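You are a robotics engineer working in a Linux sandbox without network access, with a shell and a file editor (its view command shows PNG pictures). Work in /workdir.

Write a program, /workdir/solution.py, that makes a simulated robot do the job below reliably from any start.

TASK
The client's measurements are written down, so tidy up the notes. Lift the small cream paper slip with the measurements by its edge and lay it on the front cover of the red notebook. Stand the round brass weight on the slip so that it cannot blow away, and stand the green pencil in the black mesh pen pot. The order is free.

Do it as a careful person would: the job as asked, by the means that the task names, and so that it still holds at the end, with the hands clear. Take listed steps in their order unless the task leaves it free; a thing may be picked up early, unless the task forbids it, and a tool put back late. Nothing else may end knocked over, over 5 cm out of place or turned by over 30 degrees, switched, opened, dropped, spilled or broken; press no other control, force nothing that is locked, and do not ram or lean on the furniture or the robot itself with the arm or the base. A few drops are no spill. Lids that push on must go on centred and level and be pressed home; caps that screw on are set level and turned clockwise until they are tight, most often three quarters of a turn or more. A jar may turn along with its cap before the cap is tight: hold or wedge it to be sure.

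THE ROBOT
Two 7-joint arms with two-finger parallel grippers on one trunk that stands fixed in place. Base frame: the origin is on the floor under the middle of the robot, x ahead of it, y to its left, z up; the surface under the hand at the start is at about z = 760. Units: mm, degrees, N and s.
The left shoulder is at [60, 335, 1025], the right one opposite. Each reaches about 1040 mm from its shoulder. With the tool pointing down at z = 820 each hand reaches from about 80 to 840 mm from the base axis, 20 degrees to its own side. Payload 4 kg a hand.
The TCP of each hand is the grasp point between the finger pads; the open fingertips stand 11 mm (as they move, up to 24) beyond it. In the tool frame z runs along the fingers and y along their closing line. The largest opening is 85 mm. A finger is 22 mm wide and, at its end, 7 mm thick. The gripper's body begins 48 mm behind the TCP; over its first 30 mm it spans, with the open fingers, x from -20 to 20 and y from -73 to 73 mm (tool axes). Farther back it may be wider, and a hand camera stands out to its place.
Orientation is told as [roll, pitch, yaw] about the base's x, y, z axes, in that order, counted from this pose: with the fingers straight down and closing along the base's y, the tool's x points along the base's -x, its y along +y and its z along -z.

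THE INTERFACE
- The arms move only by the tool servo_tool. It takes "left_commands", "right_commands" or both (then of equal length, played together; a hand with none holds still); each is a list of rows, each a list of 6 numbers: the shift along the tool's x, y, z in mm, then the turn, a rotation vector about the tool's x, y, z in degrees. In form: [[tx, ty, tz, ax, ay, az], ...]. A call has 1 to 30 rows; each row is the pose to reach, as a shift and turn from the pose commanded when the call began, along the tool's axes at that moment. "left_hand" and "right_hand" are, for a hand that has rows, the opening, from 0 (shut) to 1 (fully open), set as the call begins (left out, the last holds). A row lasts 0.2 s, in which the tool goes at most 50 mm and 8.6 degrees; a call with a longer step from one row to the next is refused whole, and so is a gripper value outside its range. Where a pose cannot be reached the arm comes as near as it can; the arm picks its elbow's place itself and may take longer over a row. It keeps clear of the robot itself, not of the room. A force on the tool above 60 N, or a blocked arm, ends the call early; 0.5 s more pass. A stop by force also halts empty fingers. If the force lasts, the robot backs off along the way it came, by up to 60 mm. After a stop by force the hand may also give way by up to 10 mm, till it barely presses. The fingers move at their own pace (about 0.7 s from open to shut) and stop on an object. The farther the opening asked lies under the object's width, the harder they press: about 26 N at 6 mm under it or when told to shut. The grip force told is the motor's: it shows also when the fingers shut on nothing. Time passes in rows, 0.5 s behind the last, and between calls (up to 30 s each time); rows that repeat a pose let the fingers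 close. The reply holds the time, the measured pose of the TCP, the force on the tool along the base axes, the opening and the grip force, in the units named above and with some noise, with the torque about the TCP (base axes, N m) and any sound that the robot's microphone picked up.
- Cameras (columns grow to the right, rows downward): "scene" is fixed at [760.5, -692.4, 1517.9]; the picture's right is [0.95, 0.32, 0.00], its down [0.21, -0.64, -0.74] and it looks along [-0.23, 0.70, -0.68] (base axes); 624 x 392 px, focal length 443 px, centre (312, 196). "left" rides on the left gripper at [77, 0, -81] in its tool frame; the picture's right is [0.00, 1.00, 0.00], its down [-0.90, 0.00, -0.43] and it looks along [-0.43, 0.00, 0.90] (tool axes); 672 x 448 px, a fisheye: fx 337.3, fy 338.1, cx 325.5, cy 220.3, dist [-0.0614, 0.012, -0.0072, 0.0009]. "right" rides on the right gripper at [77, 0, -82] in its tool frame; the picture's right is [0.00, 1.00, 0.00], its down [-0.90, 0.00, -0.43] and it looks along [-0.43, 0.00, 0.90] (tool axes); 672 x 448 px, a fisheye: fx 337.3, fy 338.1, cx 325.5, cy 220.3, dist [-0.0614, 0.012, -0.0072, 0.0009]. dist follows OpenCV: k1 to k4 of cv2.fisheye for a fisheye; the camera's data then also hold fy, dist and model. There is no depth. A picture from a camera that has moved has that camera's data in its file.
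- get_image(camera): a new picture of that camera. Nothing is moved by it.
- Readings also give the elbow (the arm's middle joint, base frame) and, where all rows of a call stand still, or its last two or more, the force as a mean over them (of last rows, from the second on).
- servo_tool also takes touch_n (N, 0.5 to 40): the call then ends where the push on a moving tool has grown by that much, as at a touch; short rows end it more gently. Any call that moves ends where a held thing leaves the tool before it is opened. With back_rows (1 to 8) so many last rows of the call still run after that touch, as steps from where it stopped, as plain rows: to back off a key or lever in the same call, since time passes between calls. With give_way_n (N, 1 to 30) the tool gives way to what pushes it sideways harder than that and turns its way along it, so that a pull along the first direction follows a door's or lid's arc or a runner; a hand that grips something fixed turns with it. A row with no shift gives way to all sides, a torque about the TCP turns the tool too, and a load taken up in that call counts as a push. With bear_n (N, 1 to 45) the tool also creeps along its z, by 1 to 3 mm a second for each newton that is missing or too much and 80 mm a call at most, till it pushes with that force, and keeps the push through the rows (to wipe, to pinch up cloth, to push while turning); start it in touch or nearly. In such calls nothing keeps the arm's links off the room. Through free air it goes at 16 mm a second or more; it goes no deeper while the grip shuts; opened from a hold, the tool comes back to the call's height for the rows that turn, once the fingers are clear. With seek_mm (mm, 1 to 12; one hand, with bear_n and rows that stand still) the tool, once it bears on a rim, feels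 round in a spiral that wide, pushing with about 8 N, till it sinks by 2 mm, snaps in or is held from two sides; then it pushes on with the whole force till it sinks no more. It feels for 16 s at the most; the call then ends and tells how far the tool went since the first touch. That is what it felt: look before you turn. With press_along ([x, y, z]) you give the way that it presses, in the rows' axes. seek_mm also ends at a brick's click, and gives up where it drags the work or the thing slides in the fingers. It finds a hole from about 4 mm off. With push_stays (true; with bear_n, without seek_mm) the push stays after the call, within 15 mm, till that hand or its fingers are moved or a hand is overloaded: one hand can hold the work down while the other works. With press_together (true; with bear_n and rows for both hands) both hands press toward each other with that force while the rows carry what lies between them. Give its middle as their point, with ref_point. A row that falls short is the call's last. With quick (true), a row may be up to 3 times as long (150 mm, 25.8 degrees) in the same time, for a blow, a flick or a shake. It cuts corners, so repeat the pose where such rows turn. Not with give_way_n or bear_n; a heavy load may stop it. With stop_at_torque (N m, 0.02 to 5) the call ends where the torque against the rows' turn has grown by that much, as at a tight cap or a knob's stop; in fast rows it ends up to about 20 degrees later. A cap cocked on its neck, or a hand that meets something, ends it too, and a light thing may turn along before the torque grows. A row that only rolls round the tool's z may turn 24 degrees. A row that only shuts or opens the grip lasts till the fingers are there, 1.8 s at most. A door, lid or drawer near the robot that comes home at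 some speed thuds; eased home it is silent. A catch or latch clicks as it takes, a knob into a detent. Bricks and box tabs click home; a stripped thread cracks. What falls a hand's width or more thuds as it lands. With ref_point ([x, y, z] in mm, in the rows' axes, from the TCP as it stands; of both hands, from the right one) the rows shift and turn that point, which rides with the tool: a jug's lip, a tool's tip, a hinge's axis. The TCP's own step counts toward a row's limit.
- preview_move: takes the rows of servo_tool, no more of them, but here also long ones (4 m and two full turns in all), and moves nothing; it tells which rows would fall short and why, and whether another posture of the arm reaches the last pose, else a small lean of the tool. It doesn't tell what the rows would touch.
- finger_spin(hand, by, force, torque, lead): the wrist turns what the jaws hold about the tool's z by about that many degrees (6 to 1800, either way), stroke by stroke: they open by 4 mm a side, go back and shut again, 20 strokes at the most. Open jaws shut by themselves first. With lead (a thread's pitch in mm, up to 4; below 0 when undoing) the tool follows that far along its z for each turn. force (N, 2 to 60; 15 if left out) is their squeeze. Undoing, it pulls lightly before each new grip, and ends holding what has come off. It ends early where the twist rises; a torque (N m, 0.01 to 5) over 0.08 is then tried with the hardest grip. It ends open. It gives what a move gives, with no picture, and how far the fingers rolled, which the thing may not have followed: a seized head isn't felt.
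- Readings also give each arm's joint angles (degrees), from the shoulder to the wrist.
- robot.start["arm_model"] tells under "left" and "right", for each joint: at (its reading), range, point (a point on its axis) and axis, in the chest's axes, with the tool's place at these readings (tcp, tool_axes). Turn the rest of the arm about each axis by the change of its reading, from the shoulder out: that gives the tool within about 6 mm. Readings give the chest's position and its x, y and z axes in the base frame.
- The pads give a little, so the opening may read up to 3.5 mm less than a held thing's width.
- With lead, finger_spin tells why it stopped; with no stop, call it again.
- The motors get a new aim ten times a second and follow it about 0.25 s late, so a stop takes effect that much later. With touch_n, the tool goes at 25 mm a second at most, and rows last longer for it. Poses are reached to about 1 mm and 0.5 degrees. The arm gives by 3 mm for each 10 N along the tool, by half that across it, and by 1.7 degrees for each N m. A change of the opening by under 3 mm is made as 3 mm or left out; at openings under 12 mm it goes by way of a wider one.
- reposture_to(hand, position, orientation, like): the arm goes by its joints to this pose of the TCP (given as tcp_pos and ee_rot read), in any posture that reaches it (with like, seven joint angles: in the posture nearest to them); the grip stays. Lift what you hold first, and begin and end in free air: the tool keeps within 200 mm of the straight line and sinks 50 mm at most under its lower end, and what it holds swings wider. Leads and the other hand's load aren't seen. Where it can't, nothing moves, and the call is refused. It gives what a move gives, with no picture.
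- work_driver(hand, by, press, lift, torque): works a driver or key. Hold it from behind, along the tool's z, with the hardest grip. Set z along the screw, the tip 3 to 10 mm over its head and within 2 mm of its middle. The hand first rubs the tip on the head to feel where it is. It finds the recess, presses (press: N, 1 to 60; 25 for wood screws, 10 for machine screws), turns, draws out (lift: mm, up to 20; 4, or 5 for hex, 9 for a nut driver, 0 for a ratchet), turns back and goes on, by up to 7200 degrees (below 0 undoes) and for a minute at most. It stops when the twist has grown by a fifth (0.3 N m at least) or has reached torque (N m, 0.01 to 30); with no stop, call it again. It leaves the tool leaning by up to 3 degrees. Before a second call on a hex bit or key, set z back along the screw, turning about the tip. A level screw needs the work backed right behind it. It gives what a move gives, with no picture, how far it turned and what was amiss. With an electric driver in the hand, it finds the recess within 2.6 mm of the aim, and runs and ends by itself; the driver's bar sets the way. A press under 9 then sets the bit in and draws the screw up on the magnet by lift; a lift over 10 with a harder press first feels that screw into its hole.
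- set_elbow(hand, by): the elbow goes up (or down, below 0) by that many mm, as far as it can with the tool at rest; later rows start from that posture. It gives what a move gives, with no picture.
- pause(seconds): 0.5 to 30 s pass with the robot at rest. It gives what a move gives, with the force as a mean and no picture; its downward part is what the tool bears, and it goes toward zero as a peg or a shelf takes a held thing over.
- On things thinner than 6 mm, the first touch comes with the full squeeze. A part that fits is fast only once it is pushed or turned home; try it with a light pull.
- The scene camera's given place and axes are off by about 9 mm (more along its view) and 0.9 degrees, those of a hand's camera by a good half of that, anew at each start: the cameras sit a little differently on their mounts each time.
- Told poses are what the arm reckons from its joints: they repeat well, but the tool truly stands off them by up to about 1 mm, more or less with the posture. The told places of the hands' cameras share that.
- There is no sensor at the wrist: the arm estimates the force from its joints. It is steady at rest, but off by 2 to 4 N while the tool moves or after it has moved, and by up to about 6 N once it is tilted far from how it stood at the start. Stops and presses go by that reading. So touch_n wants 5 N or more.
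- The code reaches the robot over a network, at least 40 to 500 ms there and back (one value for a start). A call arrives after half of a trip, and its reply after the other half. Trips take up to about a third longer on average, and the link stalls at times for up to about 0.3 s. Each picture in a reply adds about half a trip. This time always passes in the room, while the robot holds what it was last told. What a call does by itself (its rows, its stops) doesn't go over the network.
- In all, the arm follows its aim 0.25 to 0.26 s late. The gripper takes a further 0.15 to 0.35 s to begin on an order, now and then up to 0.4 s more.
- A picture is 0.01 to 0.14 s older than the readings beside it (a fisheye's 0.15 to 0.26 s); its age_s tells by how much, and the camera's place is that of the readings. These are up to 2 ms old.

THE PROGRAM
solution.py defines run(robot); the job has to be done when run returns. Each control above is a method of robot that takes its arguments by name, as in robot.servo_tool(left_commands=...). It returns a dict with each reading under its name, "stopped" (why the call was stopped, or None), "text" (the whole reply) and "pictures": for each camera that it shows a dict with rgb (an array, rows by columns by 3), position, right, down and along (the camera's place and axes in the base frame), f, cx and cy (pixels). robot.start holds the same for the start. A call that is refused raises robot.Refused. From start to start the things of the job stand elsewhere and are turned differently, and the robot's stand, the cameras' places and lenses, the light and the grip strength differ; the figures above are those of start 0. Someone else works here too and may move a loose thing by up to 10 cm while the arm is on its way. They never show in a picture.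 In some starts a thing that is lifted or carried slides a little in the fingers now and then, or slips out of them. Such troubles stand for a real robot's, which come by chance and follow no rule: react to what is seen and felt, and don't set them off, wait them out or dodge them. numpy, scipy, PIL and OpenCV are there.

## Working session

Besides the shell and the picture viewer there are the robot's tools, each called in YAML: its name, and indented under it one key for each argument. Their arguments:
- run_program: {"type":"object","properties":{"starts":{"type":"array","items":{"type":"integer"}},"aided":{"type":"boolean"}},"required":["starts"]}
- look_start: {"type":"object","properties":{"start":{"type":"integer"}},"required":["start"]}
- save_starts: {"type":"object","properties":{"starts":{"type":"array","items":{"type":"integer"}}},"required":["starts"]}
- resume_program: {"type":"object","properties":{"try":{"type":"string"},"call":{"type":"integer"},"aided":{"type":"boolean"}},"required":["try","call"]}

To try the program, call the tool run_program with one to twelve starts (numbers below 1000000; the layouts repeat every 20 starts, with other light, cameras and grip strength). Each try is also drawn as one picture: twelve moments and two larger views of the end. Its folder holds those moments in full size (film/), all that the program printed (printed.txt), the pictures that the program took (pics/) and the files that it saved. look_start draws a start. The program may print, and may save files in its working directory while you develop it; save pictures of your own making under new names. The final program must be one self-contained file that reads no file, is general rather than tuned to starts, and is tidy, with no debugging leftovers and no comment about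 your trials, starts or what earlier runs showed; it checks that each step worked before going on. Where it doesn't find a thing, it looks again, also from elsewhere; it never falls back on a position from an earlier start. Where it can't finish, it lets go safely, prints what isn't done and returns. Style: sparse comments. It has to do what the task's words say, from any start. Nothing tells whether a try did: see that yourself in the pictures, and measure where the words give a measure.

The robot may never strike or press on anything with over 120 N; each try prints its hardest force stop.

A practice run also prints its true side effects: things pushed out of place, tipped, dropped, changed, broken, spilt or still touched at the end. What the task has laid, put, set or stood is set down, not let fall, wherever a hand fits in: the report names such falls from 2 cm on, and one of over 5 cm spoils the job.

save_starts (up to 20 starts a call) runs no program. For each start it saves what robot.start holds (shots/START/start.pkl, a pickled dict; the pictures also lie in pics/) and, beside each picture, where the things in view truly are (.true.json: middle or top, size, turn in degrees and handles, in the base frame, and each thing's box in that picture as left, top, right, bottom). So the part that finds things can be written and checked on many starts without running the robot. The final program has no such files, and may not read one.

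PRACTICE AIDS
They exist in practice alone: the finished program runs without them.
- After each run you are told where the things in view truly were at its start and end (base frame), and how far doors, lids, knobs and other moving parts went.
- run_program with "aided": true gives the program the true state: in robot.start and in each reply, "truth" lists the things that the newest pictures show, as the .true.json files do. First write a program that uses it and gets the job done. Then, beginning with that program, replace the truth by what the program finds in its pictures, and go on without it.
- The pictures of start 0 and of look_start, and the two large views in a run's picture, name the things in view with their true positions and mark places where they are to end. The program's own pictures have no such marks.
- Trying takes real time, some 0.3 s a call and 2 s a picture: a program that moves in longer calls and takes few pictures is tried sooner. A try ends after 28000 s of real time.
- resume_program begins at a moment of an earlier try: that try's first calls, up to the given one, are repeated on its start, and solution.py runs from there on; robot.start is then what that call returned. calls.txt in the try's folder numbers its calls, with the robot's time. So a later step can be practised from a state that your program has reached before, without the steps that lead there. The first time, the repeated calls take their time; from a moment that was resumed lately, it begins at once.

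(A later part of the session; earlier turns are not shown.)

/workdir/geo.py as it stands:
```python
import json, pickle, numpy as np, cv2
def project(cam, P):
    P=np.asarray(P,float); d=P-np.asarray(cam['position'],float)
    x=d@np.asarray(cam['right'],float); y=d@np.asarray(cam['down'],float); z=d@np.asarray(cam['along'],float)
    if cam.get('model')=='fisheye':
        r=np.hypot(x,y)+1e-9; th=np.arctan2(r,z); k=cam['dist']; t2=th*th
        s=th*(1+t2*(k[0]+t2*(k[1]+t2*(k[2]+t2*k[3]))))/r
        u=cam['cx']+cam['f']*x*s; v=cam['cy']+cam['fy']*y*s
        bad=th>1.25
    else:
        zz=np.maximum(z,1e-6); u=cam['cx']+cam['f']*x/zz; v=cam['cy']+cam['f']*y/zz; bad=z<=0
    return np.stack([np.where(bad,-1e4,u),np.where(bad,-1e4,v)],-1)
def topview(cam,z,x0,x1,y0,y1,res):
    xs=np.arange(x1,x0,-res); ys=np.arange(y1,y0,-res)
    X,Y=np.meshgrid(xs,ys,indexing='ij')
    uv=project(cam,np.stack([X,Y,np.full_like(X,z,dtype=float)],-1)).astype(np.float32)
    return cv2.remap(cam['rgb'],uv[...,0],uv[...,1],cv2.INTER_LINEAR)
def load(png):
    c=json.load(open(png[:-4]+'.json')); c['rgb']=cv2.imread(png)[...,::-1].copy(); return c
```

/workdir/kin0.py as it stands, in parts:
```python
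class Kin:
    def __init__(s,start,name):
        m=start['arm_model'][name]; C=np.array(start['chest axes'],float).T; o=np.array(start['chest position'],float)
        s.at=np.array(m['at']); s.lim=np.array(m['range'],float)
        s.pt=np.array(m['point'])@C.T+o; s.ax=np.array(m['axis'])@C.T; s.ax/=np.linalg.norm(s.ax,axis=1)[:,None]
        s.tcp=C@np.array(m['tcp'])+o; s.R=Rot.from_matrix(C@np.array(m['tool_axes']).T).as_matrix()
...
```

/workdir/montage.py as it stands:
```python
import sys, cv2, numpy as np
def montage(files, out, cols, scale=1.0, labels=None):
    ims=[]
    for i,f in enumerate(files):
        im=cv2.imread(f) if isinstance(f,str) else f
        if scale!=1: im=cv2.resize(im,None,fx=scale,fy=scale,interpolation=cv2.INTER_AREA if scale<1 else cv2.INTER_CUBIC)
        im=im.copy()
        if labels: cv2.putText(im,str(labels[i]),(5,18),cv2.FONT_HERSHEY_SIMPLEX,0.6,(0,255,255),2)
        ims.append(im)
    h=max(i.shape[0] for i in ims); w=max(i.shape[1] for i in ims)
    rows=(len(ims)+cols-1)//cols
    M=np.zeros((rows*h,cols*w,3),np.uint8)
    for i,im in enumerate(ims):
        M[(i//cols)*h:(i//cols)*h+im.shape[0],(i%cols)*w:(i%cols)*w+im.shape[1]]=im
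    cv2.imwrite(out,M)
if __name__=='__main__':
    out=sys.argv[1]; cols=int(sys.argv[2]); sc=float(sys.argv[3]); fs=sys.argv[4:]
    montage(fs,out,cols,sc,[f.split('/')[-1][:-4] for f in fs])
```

View /workdir/tmp/m.png

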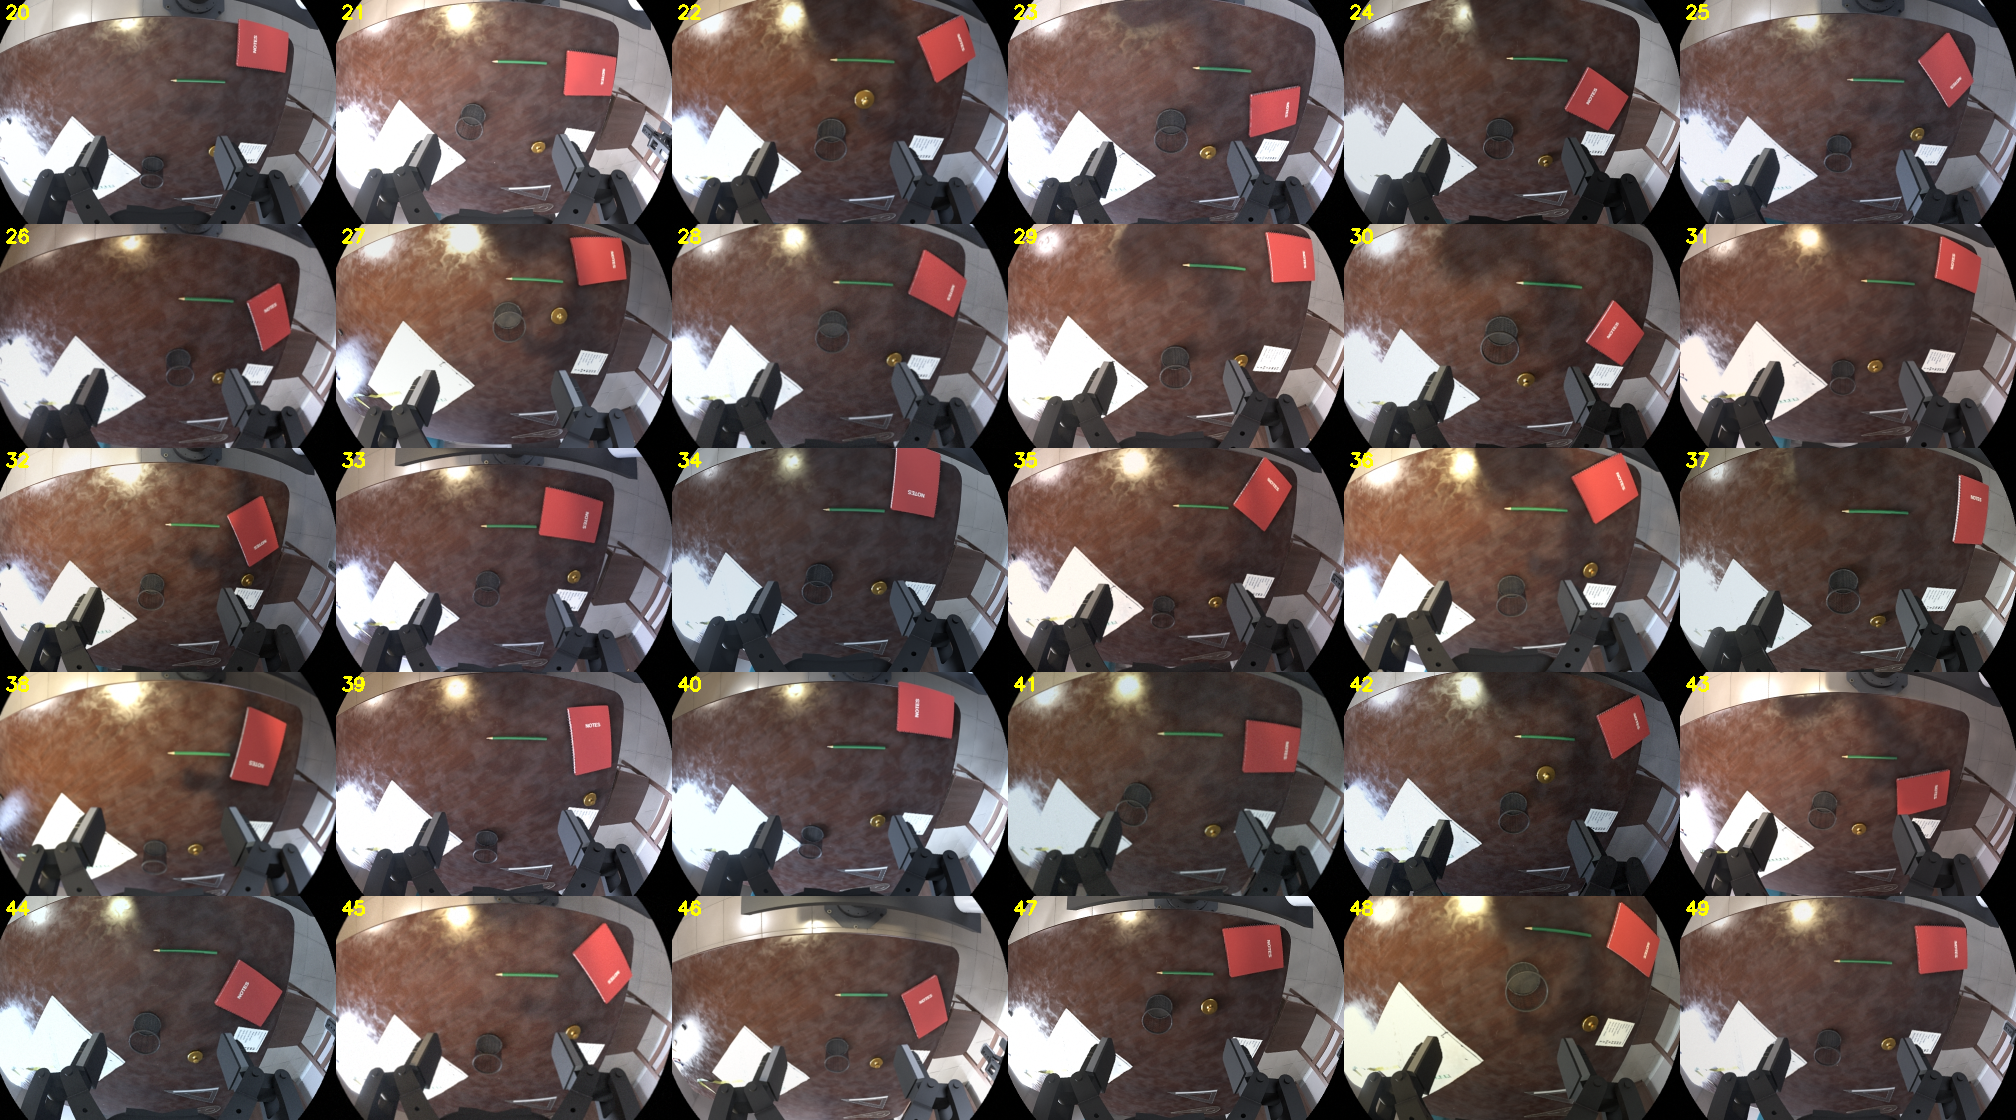

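```bash
cd /workdir; mkdir -p src; cat > src/a_head.py <<'E'
"""Lay the measurement slip on the notebook, weigh it down and stand the pencil in the pot."""
from dataclasses import dataclass

import cv2
import numpy as np
from scipy import ndimage
from scipy.optimize import least_squares
from scipy.spatial.transform import Rotation

# Sizes in mm; rectangles are given as half length and half width.
TABLE_Z = 760.0
COVER_H = 13.0
SLIP = np.array([74.0, 53.0])
BOOK = np.array([105.0, 75.0])
WEIGHT_R, WEIGHT_H, DISC_H = 27.0, 34.0, 12.0
POT_R, POT_H = 39.0, 97.0
PENCIL_LEN, PENCIL_PAINT, PENCIL_R = 172.0, 152.0, 3.5
WORK_AREA = (np.array([150.0, -520.0]), np.array([960.0, 480.0]))
UP = np.array([0.0, 0.0, 1.0])


def unit(deg):
    a = np.radians(deg)
    return np.stack([np.cos(a), np.sin(a)], -1)


def bearing(v):
    return float(np.degrees(np.arctan2(v[1], v[0])))


def wrap(deg, period=360.0):
    return (deg + period / 2) % period - period / 2


def lift(xy, z):
    xy = np.asarray(xy, float)
    return np.concatenate([xy, np.broadcast_to(z, xy.shape[:-1])[..., None]], -1)


def norm(v):
    return np.linalg.norm(v, axis=-1)


@dataclass
class Seen:
    """Where a thing lies: its middle, the direction of its length and how sure that is."""
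    xy: np.ndarray
    angle: float = 0.0
    score: float = 0.0

    def world(self, local):
        local = np.asarray(local, float)
        return self.xy + local[..., :1] * unit(self.angle) + local[..., 1:] * unit(self.angle + 90)

    def local(self, xy):
        d = np.asarray(xy, float) - self.xy
        return np.stack([d @ unit(self.angle), d @ unit(self.angle + 90)], -1)

    def outside(self, half, xy):
        """Signed distance of points from the rectangle, negative inside."""
        d = np.abs(self.local(xy)) - half
        return norm(np.maximum(d, 0)) + np.minimum(d.max(-1), 0)


def outline(half, step):
    """Points round a rectangle, their outward normals and the number of their side."""
    points, normals, sides = [], [], []
    for side, (axis, sign) in enumerate(((0, 1), (0, -1), (1, 1), (1, -1))):
        run = half[1 - axis]
        p = np.zeros((int(2 * run / step) + 1, 2))
        p[:, axis], p[:, 1 - axis] = sign * half[axis], np.linspace(-run, run, len(p))
        points.append(p)
        normals.append(np.tile(sign * np.eye(2)[axis], (len(p), 1)))
        sides.append(np.full(len(p), side))
    return np.vstack(points), np.vstack(normals), np.concatenate(sides)

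E
cat > src/b_vision.py <<'E'

# ---------------------------------------------------------------- seeing

class View:
    """One picture, sampled at places in the room; what can't be seen reads NaN."""

    def __init__(self, picture, fingers_open=False):
        self.cam = picture
        self.position = np.array(picture["position"], float)
        self.axes = np.array([picture[k] for k in ("right", "down", "along")], float).T
        self.fisheye = picture.get("model") == "fisheye"
        rgb = cv2.GaussianBlur(np.asarray(picture["rgb"], np.float32), (0, 0), 0.7)
        if self.fisheye:
            rgb[self._hidden(rgb.shape, fingers_open)] = np.nan
        r, g, b = np.log(rgb + 12).transpose(2, 0, 1)
        self.maps = {"red": r - g - 0.5 * np.maximum(g - b, 0), "pale": (g + b) / 2,
                     "brass": g - b + 0.15 * g, "green": g - np.maximum(r, b - 0.1),
                     "warm": r - g, "light": r}

    def _hidden(self, shape, fingers_open):
        v, u = np.mgrid[:shape[0], :shape[1]]
        du, dv = np.abs(u - self.cam["cx"]), v - self.cam["cy"]
        fingers = dv > (15 if fingers_open else 2)
        if fingers_open:
            fingers &= (du > 85) | (dv > 165)
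        return fingers | (np.hypot(du, dv) > 325)

    def project(self, points):
        x, y, z = np.moveaxis((points - self.position) @ self.axes, -1, 0)
        c = self.cam
        if self.fisheye:
            r = np.hypot(x, y) + 1e-9
            t = np.minimum(np.arctan2(r, z), 1.3)
            scale = t * np.polyval([*c["dist"][::-1], 1.0], t * t) / r
        else:
            scale = 1 / np.maximum(z, 1e-3)
        return c["cx"] + c["f"] * x * scale, c["cy"] + c.get("fy", c["f"]) * y * scale

    def sample(self, name, points):
        u, v = self.project(points)
        return ndimage.map_coordinates(self.maps[name], [v, u], order=1, cval=np.nan)

    def plan(self, name, z, area, res):
        """The map seen from straight above on the level z; rows run along x, columns along y."""
        xs, ys = (np.arange(lo, hi, res) for lo, hi in zip(*area))
        return self.sample(name, lift(np.stack(np.meshgrid(xs, ys, indexing="ij"), -1), z))


def around(xy, reach):
    return np.asarray(xy) - reach, np.asarray(xy) + reach


def known(values):
    return np.nan_to_num(values).astype(np.float32)


def shifted(image, rows, cols):
    return cv2.warpAffine(image, np.float32([[1, 0, -cols], [0, 1, -rows]]), image.shape[::-1])


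def correlate(image, kernel):
    return cv2.filter2D(image, -1, kernel.astype(np.float32), borderType=cv2.BORDER_CONSTANT)


def peak(score, area, res):
    index = np.unravel_index(np.argmax(score), score.shape)
    return Seen(area[0] + res * np.array(index), 0.0, float(score[index]))


def best_turned(image, area, res, step, rate):
    """The best place and angle of a shape that rate() scores with its length along the rows' index."""
    size = int(np.hypot(*image.shape))
    middle = (np.array(image.shape) - 1) / 2
    best = Seen(area[0], 0.0, -1.0)
    for angle in np.arange(0, 180, step):
        turn = np.column_stack([unit(angle), unit(angle + 90)])
        start = middle - turn @ np.full(2, (size - 1) / 2)
        matrix = np.column_stack([turn[::-1, ::-1], start[::-1]])
        score = rate(cv2.warpAffine(image, matrix, (size, size), borderValue=np.nan,
                                    flags=cv2.INTER_LINEAR | cv2.WARP_INVERSE_MAP))
        index = np.unravel_index(np.argmax(score), score.shape)
        if score[index] > best.score:
            best = Seen(area[0] + res * (start + turn @ index), float(angle), float(score[index]))
    return best


def edge_offsets(view, name, points, normals, reach):
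    """How far out along each normal the map falls most steeply, and by how much."""
    steps = np.arange(-reach - 2, reach + 2.01, 0.5)
    profile = view.sample(name, points[:, None] + steps[:, None] * normals[:, None])
    fall = known(profile[:, :-8] - profile[:, 8:])
    weights = np.maximum(fall - 0.7 * fall.max(1, keepdims=True), 0) + 1e-9
    return weights @ steps[4:-4] / weights.sum(1), fall.max(1)


def fit_outline(view, name, seen, points, normals, z, contrast):
    """Moves an outline onto the edges in the picture; the score is the share of it that lies on one."""
    seen = Seen(seen.xy.copy(), seen.angle)
    lever = points[:, 0] * normals[:, 1] - points[:, 1] * normals[:, 0]
    for reach in (8, 5, 3):
        out = seen.world(normals) - seen.xy
        offset, fall = edge_offsets(view, name, lift(seen.world(points), z), lift(out, 0), reach)
        terms = np.column_stack([out, np.radians(lever), np.ones(len(out))])
        strength = np.clip(fall / contrast, 0, 1)
        miss = np.zeros(len(out))
        for _ in range(4):
            weighted = terms.T * strength ** 2 / (1 + (miss / 1.5) ** 2)
            fix = np.linalg.solve(weighted @ terms + np.diag([0.3, 0.3, 0.3, 3]), weighted @ offset)
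            miss = offset - terms @ fix
        seen.xy += fix[:2]
        seen.angle += fix[2]
    seen.score = float(np.mean(strength * (np.abs(miss) < 2.5)))
    return seen


def find_rectangle(view, name, half, z, area, contrast, fill):
    res, gap = 3.0, 2
    length, width = (int(round(h / res)) for h in half)

    def rate(image):
        total = 0
        for axis, (far, run) in enumerate(((length, width), (width, length))):
            fall = known(np.roll(image, gap, axis) - np.roll(image, -gap, axis)) / contrast
            box = (2 * run - 3, 1) if axis == 0 else (1, 2 * run - 3)
            for sign in (1, -1):
                side = cv2.blur(np.clip(sign * fall, -0.3, 1), box)
                total = total + np.roll(side, -sign * far, axis)
        return total / 4 + 0.3 * cv2.blur(known(fill(image)), (2 * width - 3, 2 * length - 3))

    rough = best_turned(view.plan(name, z, area, res), area, res, 4, rate)
    points, normals, _ = outline(half, 4)
    seen = fit_outline(view, name, rough, points, normals, z, contrast)
    inner = np.vstack([outline(half - inset, 4)[0] for inset in (6, 11)])
    filled = known(fill(view.sample(name, lift(seen.world(inner), z)))).mean()
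    seen.score = min(seen.score, 1.2 * float(filled))
    return seen


def find_book(view, area, z):
    return find_rectangle(view, "red", BOOK, z + COVER_H, area, 0.22,
                          lambda red: np.clip((red - 0.3) / 0.25, 0, 1))


def find_slip(view, area, z):
    white = min(np.nanpercentile(view.maps["pale"], 99), np.log(240))
    return find_rectangle(view, "pale", SLIP, z, area, 0.4,
                          lambda pale: np.clip((pale - white + 0.8) / 0.3, 0, 1))


def ring_kernel(inner, outer, res):
    n = int(outer / res) + 2
    x, y = np.mgrid[-n:n + 1, -n:n + 1] * res
    r = np.hypot(x, y)
    ring = np.clip((r - inner) / res + 0.5, 0, 1) * np.clip((outer - r) / res + 0.5, 0, 1)
    return ring / ring.sum(), np.arctan2(y, x)


def disc_score(image, radius, res, contrast, gap):
    """How far round each place the map falls across a circle of that radius."""
    total = 0
    for way in unit(np.arange(0, 360, 15)):
        inner = shifted(image, *(way * (radius - gap) / res))
        outer = shifted(image, *(way * (radius + gap) / res))
        total = total + np.clip(known(inner - outer) * (inner != 0) * (outer != 0) / contrast, -0.5, 1)
    return total / 24


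def find_weight(view, area, z):
    res, level = 2.0, z + DISC_H / 2
    image = view.plan("brass", level, area, res)
    yellow = known(np.clip((image - np.nanmedian(view.maps["brass"]) - 0.25) / 0.3, 0, 1))
    filled = correlate(yellow, ring_kernel(-res, WEIGHT_R - 3, res)[0])
    rough = peak(np.minimum(disc_score(image, WEIGHT_R, res, 0.35, 6), 2 * filled), area, res)
    normals = unit(np.arange(0, 360, 6))
    seen = fit_outline(view, "brass", rough, WEIGHT_R * normals, normals, level, 0.25)
    seen.score = (seen.score + 2 * rough.score) / 3
    return seen


def find_pot(view, area, z):
    """The pot shows as a thin rim high up over a dull round floor."""
    res = 1.5
    ring, phase = ring_kernel(POT_R - 2.5, POT_R + 2.5, res)
    xx = yy = xy = 0
    for name, gain in (("light", 1.0), ("warm", 2.0)):
        image = cv2.GaussianBlur(view.plan(name, z + POT_H, area, res), (0, 0), 0.8)
        gx, gy = (gain * known(g) for g in np.gradient(image))
        xx, yy, xy = xx + gx * gx, yy + gy * gy, xy + gx * gy
    xx, yy, xy = (cv2.GaussianBlur(t, (0, 0), 1.0) for t in (xx, yy, xy))
    energy = xx + yy + 0.025 ** 2
    rim = (correlate((xx - yy) / energy, ring * np.cos(2 * phase))
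           + correlate(2 * xy / energy, ring * np.sin(2 * phase)))
    dull = -view.plan("warm", z + 3, area, res) - 0.3 * view.plan("light", z + 3, area, res)
    floor = disc_score(cv2.GaussianBlur(dull, (0, 0), 1.0), POT_R - 1, res, 0.15, 6)
    floor = cv2.dilate(floor, np.ones((5, 5)))
    return peak(np.sqrt(np.maximum(rim, 0) * np.maximum(floor, 0)), area, res)


def find_pencil(view, area, z):
    """The pencil lying flat; its angle points to the sharpened end."""
    res, level = 2.0, z + PENCIL_R

    def rate(image):
        beside = np.maximum(np.roll(image, 5, 1), np.roll(image, -5, 1))
        ridge = np.minimum((image - beside) / 0.3, (image + 0.1) / 0.2)
        return cv2.blur(np.clip(known(ridge), 0, 1), (1, int(PENCIL_PAINT / res)))

    seen = best_turned(view.plan("green", level, area, res), area, res, 2, rate)
    along, across = np.arange(-130.0, 131), np.arange(-10, 10.1, 0.5)
    grid = np.stack(np.meshgrid(along, across, indexing="ij"), -1)
    green = view.sample("green", lift(seen.world(grid), level))
    paint = known(green - np.maximum(green[:, :1], green[:, -1:]))
    height = paint.max(1)
    solid = (height > 0.45 * np.median(height[np.abs(along) < 60])) & (known(green).max(1) > 0)
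    labels, _ = ndimage.label(ndimage.binary_closing(solid, np.ones(7)))
    sizes = np.bincount(labels)[1:]
    if not len(sizes) or sizes.max() < 0.8 * PENCIL_PAINT:
        return Seen(seen.xy, seen.angle, 0.4 * seen.score)
    run = labels == 1 + sizes.argmax()
    weights = np.maximum(paint[run] - 0.5 * height[run, None], 0) + 1e-9
    slope, offset = np.polyfit(along[run], weights @ across / weights.sum(1), 1)
    middle = along[run].mean()
    seen = Seen(seen.world([middle, offset + slope * middle]), seen.angle + np.degrees(slope), seen.score)
    cone = sizes.max() / 2 + np.arange(2.0, 11)[:, None] * [1, 0] * [1, 0]
    cone[:, 1] = 0
    ahead, behind = (known(view.sample("light", lift(seen.world(s * cone), level))).mean() for s in (1, -1))
    seen.angle += 0 if ahead > behind else 180
    seen.xy = seen.xy + unit(seen.angle) * (PENCIL_LEN - sizes.max()) / 2
    return seen


def find_table_edge(view, xy, z):
    """The table's left edge beside xy, as a point on it and its direction away from the robot."""
    along, across = np.arange(-260.0, 200, 5), np.arange(-20.0, 420)
    grid = np.stack(np.meshgrid(along, across, indexing="ij"), -1)
    best = Seen(np.asarray(xy), 0.0, 0.0)
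    for angle in np.arange(-8, 8.1, 0.5):
        frame = Seen(np.asarray(xy), angle)
        pale = view.sample("pale", lift(frame.world(grid), z))
        rise = pale[:, 4:] - pale[:, :-4]
        seen_share = np.maximum(np.isfinite(rise).mean(0), 0.6)
        score = np.tanh(known(rise) / 0.25).mean(0) / seen_share
        if score.max() > best.score:
            best = Seen(frame.world([0, across[2 + score.argmax()]]), float(angle), float(score.max()))
    return best

E
cat > ev0.py <<'E'
import pickle,json,sys,time,warnings
exec(open('src/a_head.py').read()+open('src/b_vision.py').read())
names={'book':'notebook','slip':'measurement slip','weight':'pattern weight','pot':'pen pot','pencil':'pencil'}
F={'book':find_book,'slip':find_slip,'weight':find_weight,'pot':find_pot,'pencil':find_pencil}
kinds=sys.argv[1].split(','); rng=range(int(sys.argv[2]),int(sys.argv[3]))
for kind in kinds:
    t0=time.time(); n=0
    for i in rng:
        T={}
        for c in ['scene','left','right']:
            for t in json.load(open(f'shots/{i}/pics/000_{c}.true.json'))['things']: T.setdefault(t['name'],t)
        d=pickle.load(open(f'shots/{i}/start.pkl','rb')); line=f'{kind} {i:3d}'
        for c in ['left','right','scene']:
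            v=View(d['pictures'][c],True); n+=1
            if kind=='edge':
                sc=np.array(T['measurement slip']['centre'][:2]); s=find_table_edge(v,sc,760); line+=f' | {s.score:.2f} {s.xy[1]-sc[1]:6.1f} {s.angle:4.1f}'; continue
            s=F[kind](v,WORK_AREA,760); t=T[names[kind]]; e=s.xy-t['centre'][:2]
            a=0
            if kind=='book': a=wrap(s.angle-t['yaw']-90,180)
            if kind=='slip': a=wrap(s.angle-80,180)
            if kind=='pencil': a=wrap(s.angle+90)
            line+=f" | {s.score:.2f} {e[0]:6.1f} {e[1]:6.1f} {a:6.1f} {'XX' if norm(e)>35 else '  '}"
        print(line)
    print('time',(time.time()-t0)/n)
E
python3 ev0.py book,slip,weight,pot,pencil,edge 0 20
```

```text
book   0 | 0.69   -9.6    7.0   -0.1    | 0.82  -10.1   -1.9   -0.0    | 0.88  -21.4   -3.4    0.3   
book   1 | 0.99    3.9   -2.8    0.2    | 0.85    5.8   -0.2    0.1    | 0.95   -1.5   -5.2    0.3   
book   2 | 0.76    7.5    2.7   -0.9    | 0.89    5.6  -15.5   -0.4    | 0.88   16.8    0.3    0.1   
book   3 | 0.79    0.5    6.8    0.9    | 0.43    4.0   -3.3    1.0    | 0.87    4.2   -3.6   -0.5   
book   4 | 0.97   -8.3    3.9    0.8    | 0.91  -11.0   13.5    0.6    | 0.84    3.7   23.5   -0.0   
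book   5 | 0.95   -0.6   -5.6   -0.2    | 0.75    1.1  -10.5   -0.5    | 0.54    2.3  -12.1    0.7   
book   6 | 1.00   -6.1   -2.9    0.0    | 0.71  -17.0  -12.9   -0.1    | 0.81    2.3  -14.4    0.6   
book   7 | 0.68    6.4    8.7   -0.4    | 0.95    5.9   -2.4   -1.5    | 0.78    5.7   10.9    0.1   
book   8 | 0.99    6.3    3.4   -0.5    | 0.94   -2.1   -8.9   -0.4    | 0.75   -8.7   27.5    0.8   
book   9 | 0.98    5.5    0.8   -0.2    | 0.91    2.7   -0.0   -0.3    | 0.65    3.1   -1.6   -0.6   
book  10 | 0.89  -12.1  -12.4    0.2    | 0.43  -10.4   -9.1    0.3    | 0.77   -0.6  -42.9   -1.0 XX
book  11 | 0.48   -1.2   -4.7    0.1    | 0.96    0.0   -2.9   -0.9    | 0.57    3.9    8.2    0.0   
book  12 | 0.93   -3.5  -10.9    0.5    | 0.80    4.7   -8.2    0.1    | 0.96   -9.7   -2.9    1.2   
book  13 | 0.45    4.2    8.1    0.5    | 0.92    5.6   -6.0   -0.6    | 0.73   16.1    1.9   -0.1   
book  14 | 0.52    4.3    1.1   -0.4    | 0.69   12.7   -6.3    0.1    | 0.88  -14.5   21.4   -0.7   
book  15 | 0.76   -2.8   -2.2   -0.7    | 0.97    2.6    0.8   -0.4    | 0.89    2.1   -4.3    0.6   
book  16 | 0.98   -1.6   -8.3    0.2    | 0.88   11.8   -4.8   -0.7    | 0.71    5.9  -18.3   -0.2   
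book  17 | 0.97   -0.1   -5.2   -0.7    | 0.83   -4.3    4.5   -0.2    | 0.86   -3.5  -11.7    0.9   
book  18 | 0.99   -6.2    7.3   -0.3    | 0.99   -3.8   -6.5    0.1    | 0.88   -4.3  -13.3   -0.0   
book  19 | 0.98    5.3   -0.4   -0.6    | 0.99   -0.7    6.3   -0.1    | 0.90  -10.2  -12.8    0.4   
time 0.16829305092493693
slip   0 | 1.00  -10.1    4.5   -0.4    | 0.42 -294.3  169.4  -80.1 XX | 1.00  -23.5  -11.3   -0.0   
slip   1 | 1.00   -1.2   -2.5    0.3    | 0.18 -269.1  -45.7  -77.6 XX | 1.00   -4.4   -5.5    0.2   
slip   2 | 1.00    5.3   -0.9   -0.4    | 0.00 -343.1  -33.4  -47.7 XX | 1.00    9.9   -0.5    0.1   
slip   3 | 1.00   -6.5    3.7    0.0    | 0.40 -303.3  163.2  -79.8 XX | 1.00    0.8   -6.5   -0.8   
slip   4 | 1.00   -8.5    3.7    0.5    | 0.00 -206.3  -72.8   76.2 XX | 0.72    4.8   13.1   -0.1   
slip   5 | 1.00   -7.3   -4.6    0.3    | 0.00 -378.6  -48.0   55.6 XX | 1.00   -0.7  -10.3    0.8   
slip   6 | 1.00   -2.7   -5.6    0.4    | 0.00 -301.5  -41.9   42.3 XX | 1.00    1.4  -16.7    0.6   
slip   7 | 1.00    7.8    8.6    0.3    | 0.00 -376.3  -86.2  -66.3 XX | 0.72    5.6   10.6    0.7   
slip   8 | 1.00    7.9    3.4   -0.3    | 0.34 -274.9  184.2   -5.9 XX | 1.00   -9.5   29.1    0.4   
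slip   9 | 1.00   -4.0    1.2    0.4    | 0.00 -357.0  -36.5  -69.3 XX | 1.00    2.4    4.0   -0.1   
slip  10 | 1.00  -13.2  -13.2   -1.4    | 0.38 -293.2  169.6  -79.8 XX | 0.98    2.7  -39.8   -1.8 XX
slip  11 | 0.75   -4.1   -4.3    0.4    | 0.00 -397.0  -36.7  -87.6 XX | 1.00   13.6    5.1    0.1   
slip  12 | 0.96   -4.1   -5.7    0.4    | 0.42 -280.7  160.1  -79.6 XX | 1.00  -11.1    0.6    0.7   
slip  13 | 0.57 -324.8  -81.8    5.2 XX | 0.44 -469.4 -402.3    9.3 XX | 1.00    8.6    3.4    0.3   
slip  14 | 0.98  -10.2    0.0    0.1    | 0.33 -244.2  182.9   -4.4 XX | 1.00   -8.1   20.0   -0.5   
slip  15 | 1.00    2.8   -6.5   -0.2    | 0.33 -273.0  185.3   -6.3 XX | 0.84   -0.1   -5.1    0.6   
slip  16 | 1.00   -7.6   -9.1    0.5    | 0.29 -358.1  -77.0  -46.8 XX | 1.00   -1.2  -15.2    0.5   
slip  17 | 0.99  -10.1   -9.4   -0.4    | 0.43 -477.0 -391.4    9.5 XX | 1.00   -2.2  -13.8    0.3   
slip  18 | 1.00   -5.0   10.2   -0.1    | 0.37 -289.6  164.7  -80.1 XX | 1.00    0.9   -6.7    0.1   
slip  19 | 1.00    5.7   -7.3   -0.4    | 0.34 -277.7  171.3  -80.4 XX | 1.00   -3.3  -11.5    0.3   
time 0.18705658117930093
weight   0 | 0.04 -271.5  -26.5    0.0 XX | 0.09 -272.8 -105.1    0.0 XX | 0.92  -22.3   -8.4    0.0   
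weight   1 | 0.40   -0.0   -0.6    0.0    | 0.39    5.0    1.1    0.0    | 0.97   -3.6   -4.8    0.0   
weight   2 | 0.96    3.1   -2.5    0.0    | 1.00   -3.3  -12.1    0.0    | 0.27   13.3  -28.6    0.0   
weight   3 | 0.13 -410.4  171.6    0.0 XX | 0.95    0.8   -4.4    0.0    | 0.86   -3.5   -2.2    0.0   
weight   4 | 0.34   -9.0    5.4    0.0    | 0.30 -410.8 -255.7    0.0 XX | 0.94    5.3   10.4    0.0   
weight   5 | 0.99   -4.6   -4.1    0.0    | 0.08 -194.5 -217.4    0.0 XX | 0.87   -0.2  -11.2    0.0   
weight   6 | 0.26   -0.1   -6.3    0.0    | 0.10 -295.2 -109.0    0.0 XX | 0.66    4.0  -19.1    0.0   
weight   7 | 1.00    6.8    5.1    0.0    | 0.96    0.3   -4.0    0.0    | 0.96    8.5    6.6    0.0   
weight   8 | 0.96    7.3    1.3    0.0    | 0.18 -352.7 -325.1    0.0 XX | 1.00   -9.5   27.9    0.0   
weight   9 | 0.44   -2.5    3.5    0.0    | 0.16 -392.0 -307.8    0.0 XX | 0.96   -0.3    4.0    0.0   
weight  10 | 0.17 -454.6   88.5    0.0 XX | 0.93    2.5   -4.8    0.0    | 0.99   -1.0  -25.5    0.0   
weight  11 | 0.07 -294.6   75.8    0.0 XX | 0.98    4.3   -8.1    0.0    | 0.99   13.0   -1.8    0.0   
weight  12 | 0.95   -2.4   -8.6    0.0    | 0.32 -347.4 -395.5    0.0 XX | 0.93  -11.0   -1.0    0.0   
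weight  13 | 1.00   -3.9    6.7    0.0    | 0.17 -196.9 -300.8    0.0 XX | 0.98    9.2    2.1    0.0   
weight  14 | 0.18 -338.7  -11.5    0.0 XX | 0.10 -246.7  -40.3    0.0 XX | 0.98  -13.0   21.9    0.0   
weight  15 | 0.05 -360.7  -73.6    0.0 XX | 0.23    2.5   -7.0    0.0    | 0.93    2.0   -5.1    0.0   
weight  16 | 1.00   -5.1  -10.1    0.0    | 0.34 -306.7 -374.1    0.0 XX | 0.98   -1.6  -16.0    0.0   
weight  17 | 0.21 -520.8   46.1    0.0 XX | 0.93   -5.6   -2.0    0.0    | 0.95    0.2  -21.1    0.0   
weight  18 | 0.18 -470.4   48.9    0.0 XX | 0.91    5.1   -6.9    0.0    | 0.97   -1.9  -11.7    0.0   
weight  19 | 0.96    6.7   -6.4    0.0    | 0.14 -222.1 -321.2    0.0 XX | 0.94   -6.5  -11.5    0.0   
time 0.06677917242050171
pot   0 | 0.32 -458.0  259.0    0.0 XX | 0.81  -14.0    8.5    0.0    | 0.80  -20.0   -5.0    0.0   
pot   1 | 0.34   39.5  428.5    0.0 XX | 0.68    5.0    5.5    0.0    | 0.77   -1.0   -3.5    0.0   
pot   2 | 0.31   17.5  363.0    0.0 XX | 0.88   -5.0  -10.5    0.0    | 0.56   14.5    9.0    0.0   
pot   3 | 0.47   57.0  437.5    0.0 XX | 0.79    3.0   -5.0    0.0    | 0.60   -9.0   -3.5    0.0   
pot   4 | 0.27 -201.0  214.0    0.0 XX | 0.79   -6.0    2.5    0.0    | 0.67    4.5    5.5    0.0   
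pot   5 | 0.37 -376.0  262.0    0.0 XX | 0.85   -4.0   -0.5    0.0    | 0.74    2.0   -9.5    0.0   
pot   6 | 0.36    5.0  307.0    0.0 XX | 0.83   -8.5   -5.0    0.0    | 0.57    0.5  -27.5    0.0   
pot   7 | 0.53    9.5   -0.5    0.0    | 0.80   -2.5   -3.5    0.0    | 0.66   11.0   13.0    0.0   
pot   8 | 0.30  101.5  365.5    0.0 XX | 0.79   -5.0   -3.5    0.0    | 0.75   -3.5   25.0    0.0   
pot   9 | 0.34  -50.0  389.5    0.0 XX | 0.75    2.5   -2.0    0.0    | 0.66   -3.5    1.0    0.0   
pot  10 | 0.39 -351.5  313.0    0.0 XX | 0.72    1.0   -5.0    0.0    | 0.85    2.5  -21.5    0.0   
pot  11 | 0.27 -277.5  454.5    0.0 XX | 0.77    4.5   -7.5    0.0    | 0.72   15.0    4.5    0.0   
pot  12 | 0.40   -2.0  410.5    0.0 XX | 0.86    4.0   -0.5    0.0    | 0.78   -5.0   -2.0    0.0   
pot  13 | 0.52   -3.5   24.0    0.0    | 0.83    7.0  -12.0    0.0    | 0.70    5.5    4.5    0.0   
pot  14 | 0.31 -236.0  170.5    0.0 XX | 0.86    8.5    1.0    0.0    | 0.75   -9.5   22.0    0.0   
pot  15 | 0.30 -422.0  196.0    0.0 XX | 0.43   -2.0   -6.5    0.0    | 0.63    2.5    4.0    0.0   
pot  16 | 0.34  -29.5  297.0    0.0 XX | 0.78    8.0   -7.5    0.0    | 0.67    3.5   -9.0    0.0   
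pot  17 | 0.34   14.0  356.0    0.0 XX | 0.82   -5.5    0.5    0.0    | 0.69   -2.5  -29.5    0.0   
pot  18 | 0.36 -463.5  222.5    0.0 XX | 0.67    1.5  -11.5    0.0    | 0.58   -3.0  -19.0    0.0   
pot  19 | 0.30 -584.0  324.5    0.0 XX | 0.46    8.5   -2.5    0.0    | 0.70   -5.0  -19.0    0.0   
time 0.1864127477010091
pencil   0 | 1.00   -9.0    8.5   -0.1    | 1.00   -9.4    5.5    0.1    | 1.00  -18.0   -0.5    0.5   
pencil   1 | 1.00    2.8   -0.5    0.2    | 1.00    4.0    4.5    0.1    | 0.99   -1.0   -2.0    0.2   
pencil   2 | 1.00    2.2    2.7   -0.2    | 1.00   -2.2  -10.5   -0.3    | 0.92   12.8   -0.5   -0.0   
pencil   3 | 1.00   -1.6    9.5    0.1    | 1.00   -1.1   -2.9   -0.0    | 0.98   -0.4    1.1   -1.2   
pencil   4 | 1.00   -5.0    4.5    0.3    | 1.00  -10.6   10.2    0.2    | 1.00    4.8   20.5   -0.1   
pencil   5 | 1.00   -2.5   -0.5    0.1    | 1.00    1.0   -1.5   -0.2    | 0.56    5.7  -16.5    0.5   
pencil   6 | 1.00   -3.4   -6.5    0.4    | 1.00   -5.6   -7.5    0.4    | 1.00    1.6  -20.5    0.5   
pencil   7 | 1.00    5.1    7.5    0.1    | 1.00   -0.7   -1.1   -0.9    | 0.45    9.2    5.5    0.4   
pencil   8 | 1.00    2.6    4.5   -0.1    | 1.00   -4.6   -2.5   -0.2    | 0.95   -4.6   50.5 -179.9 XX
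pencil   9 | 1.00    2.7    6.1    0.2    | 1.00   -0.3    2.8   -0.0    | 0.99   -0.3    6.5   -0.3   
pencil  10 | 1.00  -10.0   -6.5   -0.4    | 1.00    0.0    0.5   -0.1    | 0.97    7.2  -23.5   -1.0   
pencil  11 | 1.00    0.7   -1.5    0.2    | 1.00    1.1   -2.2   -0.2    | 0.92   10.6    2.5    0.0   
pencil  12 | 0.91   -3.3   -7.5    0.6    | 1.00    7.6   -1.5    0.1    | 1.00   -6.9    1.6    1.1   
pencil  13 | 0.99    3.8   11.5    0.5    | 1.00    2.3   -5.2   -0.6    | 1.00   14.2    3.5    0.2   
pencil  14 | 1.00    1.1    7.5    0.1    | 1.00   11.0    0.5    0.3    | 1.00  -11.6   24.5   -0.1   
pencil  15 | 1.00   -5.5   -6.0   -0.2    | 1.00   -0.1   -1.2   -0.1    | 0.53    3.9   -3.5    0.6   
pencil  16 | 1.00   -4.0   -7.5    0.6    | 1.00    3.5   -1.3   -0.8    | 0.97    2.3  -13.5   -0.1   
pencil  17 | 1.00   -3.8    0.5   -0.4    | 1.00   -6.9    3.1   -0.3    | 0.92   -6.3  -20.5   -0.1   
pencil  18 | 1.00   -5.3   11.5    0.2    | 1.00   -1.6   -3.9    0.2    | 0.93   -1.9   -8.5   -0.2   
pencil  19 | 1.00    5.1   -2.5   -0.1    | 1.00    1.5    1.1   -0.1    | 1.00   -7.5  -15.5   -0.3   
time 0.2634718139966329
edge   0 | 1.00  122.0  0.0 | 0.25  123.0  1.5 | 0.74  101.0 -1.0
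edge   1 | 0.99  114.0  0.0 | 0.13  153.5  8.0 | 0.50  107.0  0.0
edge   2 | 0.99  117.0 -0.5 | 0.34   96.0  0.0 | 0.92  120.0  0.0
edge   3 | 1.00  120.0  0.0 | 0.23  135.3  6.0 | 0.99  110.0 -0.5
edge   4 | 1.00  120.0  0.0 | 0.50  131.0  1.5 | 0.23  137.0 -0.5
edge   5 | 1.00  111.0  0.0 | 0.20  100.0 -1.5 | 0.92  105.0  0.5
edge   6 | 0.97  112.0  0.0 | 0.14   95.0 -0.5 | 0.99  104.0  0.5
edge   7 | 0.96  126.0  0.0 | 0.21  105.0 -1.0 | 0.18  135.4  5.5
edge   8 | 0.98  122.0 -0.5 | 0.31  139.0  7.0 | 0.93  147.0 -0.5
edge   9 | 0.99  116.0  0.0 | 0.27  153.5  8.0 | 0.98  122.0  0.0
edge  10 | 0.99  106.0 -1.0 | 0.19  150.5  8.0 | 0.75   72.0 -1.0
edge  11 | 1.00  113.0  0.0 | 0.40  116.0  1.0 | 0.99  126.0  0.0
edge  12 | 1.00  112.0  0.0 | 0.31  126.5  5.0 | 0.93  117.0  1.0
edge  13 | 1.00  125.0  0.5 | 0.28  108.0 -0.5 | 0.94  120.0  1.0
edge  14 | 0.99  113.0  0.0 | 0.42  111.0  0.5 | 0.86  138.0 -1.0
edge  15 | 0.99  114.0 -0.5 | 0.30  114.0  0.5 | 0.31  130.0  1.0
edge  16 | 1.00  106.0  0.0 | 0.34  112.0  1.0 | 0.91  103.0  0.0
edge  17 | 0.91  104.0 -1.0 | 0.21  126.8  3.0 | 0.80  110.0  0.5
edge  18 | 0.97  127.0  0.0 | 0.17  145.6  8.0 | 1.00  113.0  0.5
edge  19 | 0.99  110.0 -0.5 | 0.21  154.5  8.0 | 0.94  109.0  1.0
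time 0.09918643236160278
```

```bash
cd /workdir; cat > tri.py <<'E'
import pickle,numpy as np
def ray(i,u,v):
    c=pickle.load(open(f'shots/{i}/start.pkl','rb'))['pictures']['scene']
    d=c['along']+c['right']*(u-c['cx'])/c['f']+c['down']*(v-c['cy'])/c['f']; return c['position'],d/np.linalg.norm(d)
def tri(obs):
    A=np.zeros((3,3));b=np.zeros(3)
    for o,d in obs:
        M=np.eye(3)-np.outer(d,d);A+=M;b+=M@o
    p=np.linalg.solve(A,b); return p.round(),[round(np.linalg.norm(np.cross(p-o,d))) for o,d in obs]
def onz(o,d,z): return (o+d*(z-o[2])/d[2]).round()
print('shelf front-left top',tri([ray(0,246,108),ray(3,527,561-392),ray(14,1776-1248,543-392),ray(18,507,1333-1176),ray(2,1808-1248,208)]))
print('shelf front-right top',tri([ray(3,229,517-392),ray(18,170,1320-1176),ray(14,1455-1248,526-392),ray(9,143,166),ray(4,981-624,546-392)]))
for z in (850,900,950,1000):
    print(z,'chair top 0',onz(*ray(0,446,7),z),onz(*ray(0,563,25),z),'10',onz(*ray(10,1107-624,47),z),onz(*ray(10,1239-624,66),z),'1',onz(*ray(1,1135-624,11),z))
print('seat 0',onz(*ray(0,418,127),450),onz(*ray(0,515,150),450))
E
python3 tri.py; python3 - <<'E'
import sys; sys.path.insert(0,'/workdir')
from geo import *
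import cv2
from montage import montage
ims=[]
for f in ['runs/002_start0/pics/005_left.png','runs/006_start0/pics/020_left.png']:
    pass
c=load('/workdir/runs/002_start0/pics/005_left.png'); a=c['rgb'][110:240,0:130,::-1]
c2=load('/workdir/runs/006_start0/pics/024_left.png'); b=c2['rgb'][135:265,350:480,::-1]
c3=load('/workdir/runs/006_start0/pics/017_left.png'); d=c3['rgb'][120:250,350:480,::-1]
montage([a,b,d],'/workdir/tmp/m.png',3,4.0)
E
```

```text
shelf front-left top (array([131., 467., 754.]), [24, 35, 28, 32, 102])
shelf front-right top (array([ 158., -452.,  748.]), [13, 24, 23, 26, 22])
850 chair top 0 [ 692. 1278.  850.] [1139. 1226.  850.] 10 [ 721. 1166.  850.] [1167. 1142.  850.] 1 [ 642. 1179.  850.]
900 chair top 0 [ 697. 1131.  900.] [1111. 1082.  900.] 10 [ 730. 1003.  900.] [1137.  981.  900.] 1 [ 657. 1074.  900.]
950 chair top 0 [702. 983. 950.] [1082.  939.  950.] 10 [739. 840. 950.] [1107.  820.  950.] 1 [673. 970. 950.]
1000 chair top 0 [ 707.  836. 1000.] [1054.  795. 1000.] 10 [ 749.  676. 1000.] [1077.  659. 1000.] 1 [ 689.  866. 1000.]
seat 0 [686. 970. 450.] [1080.  928.  450.]
```

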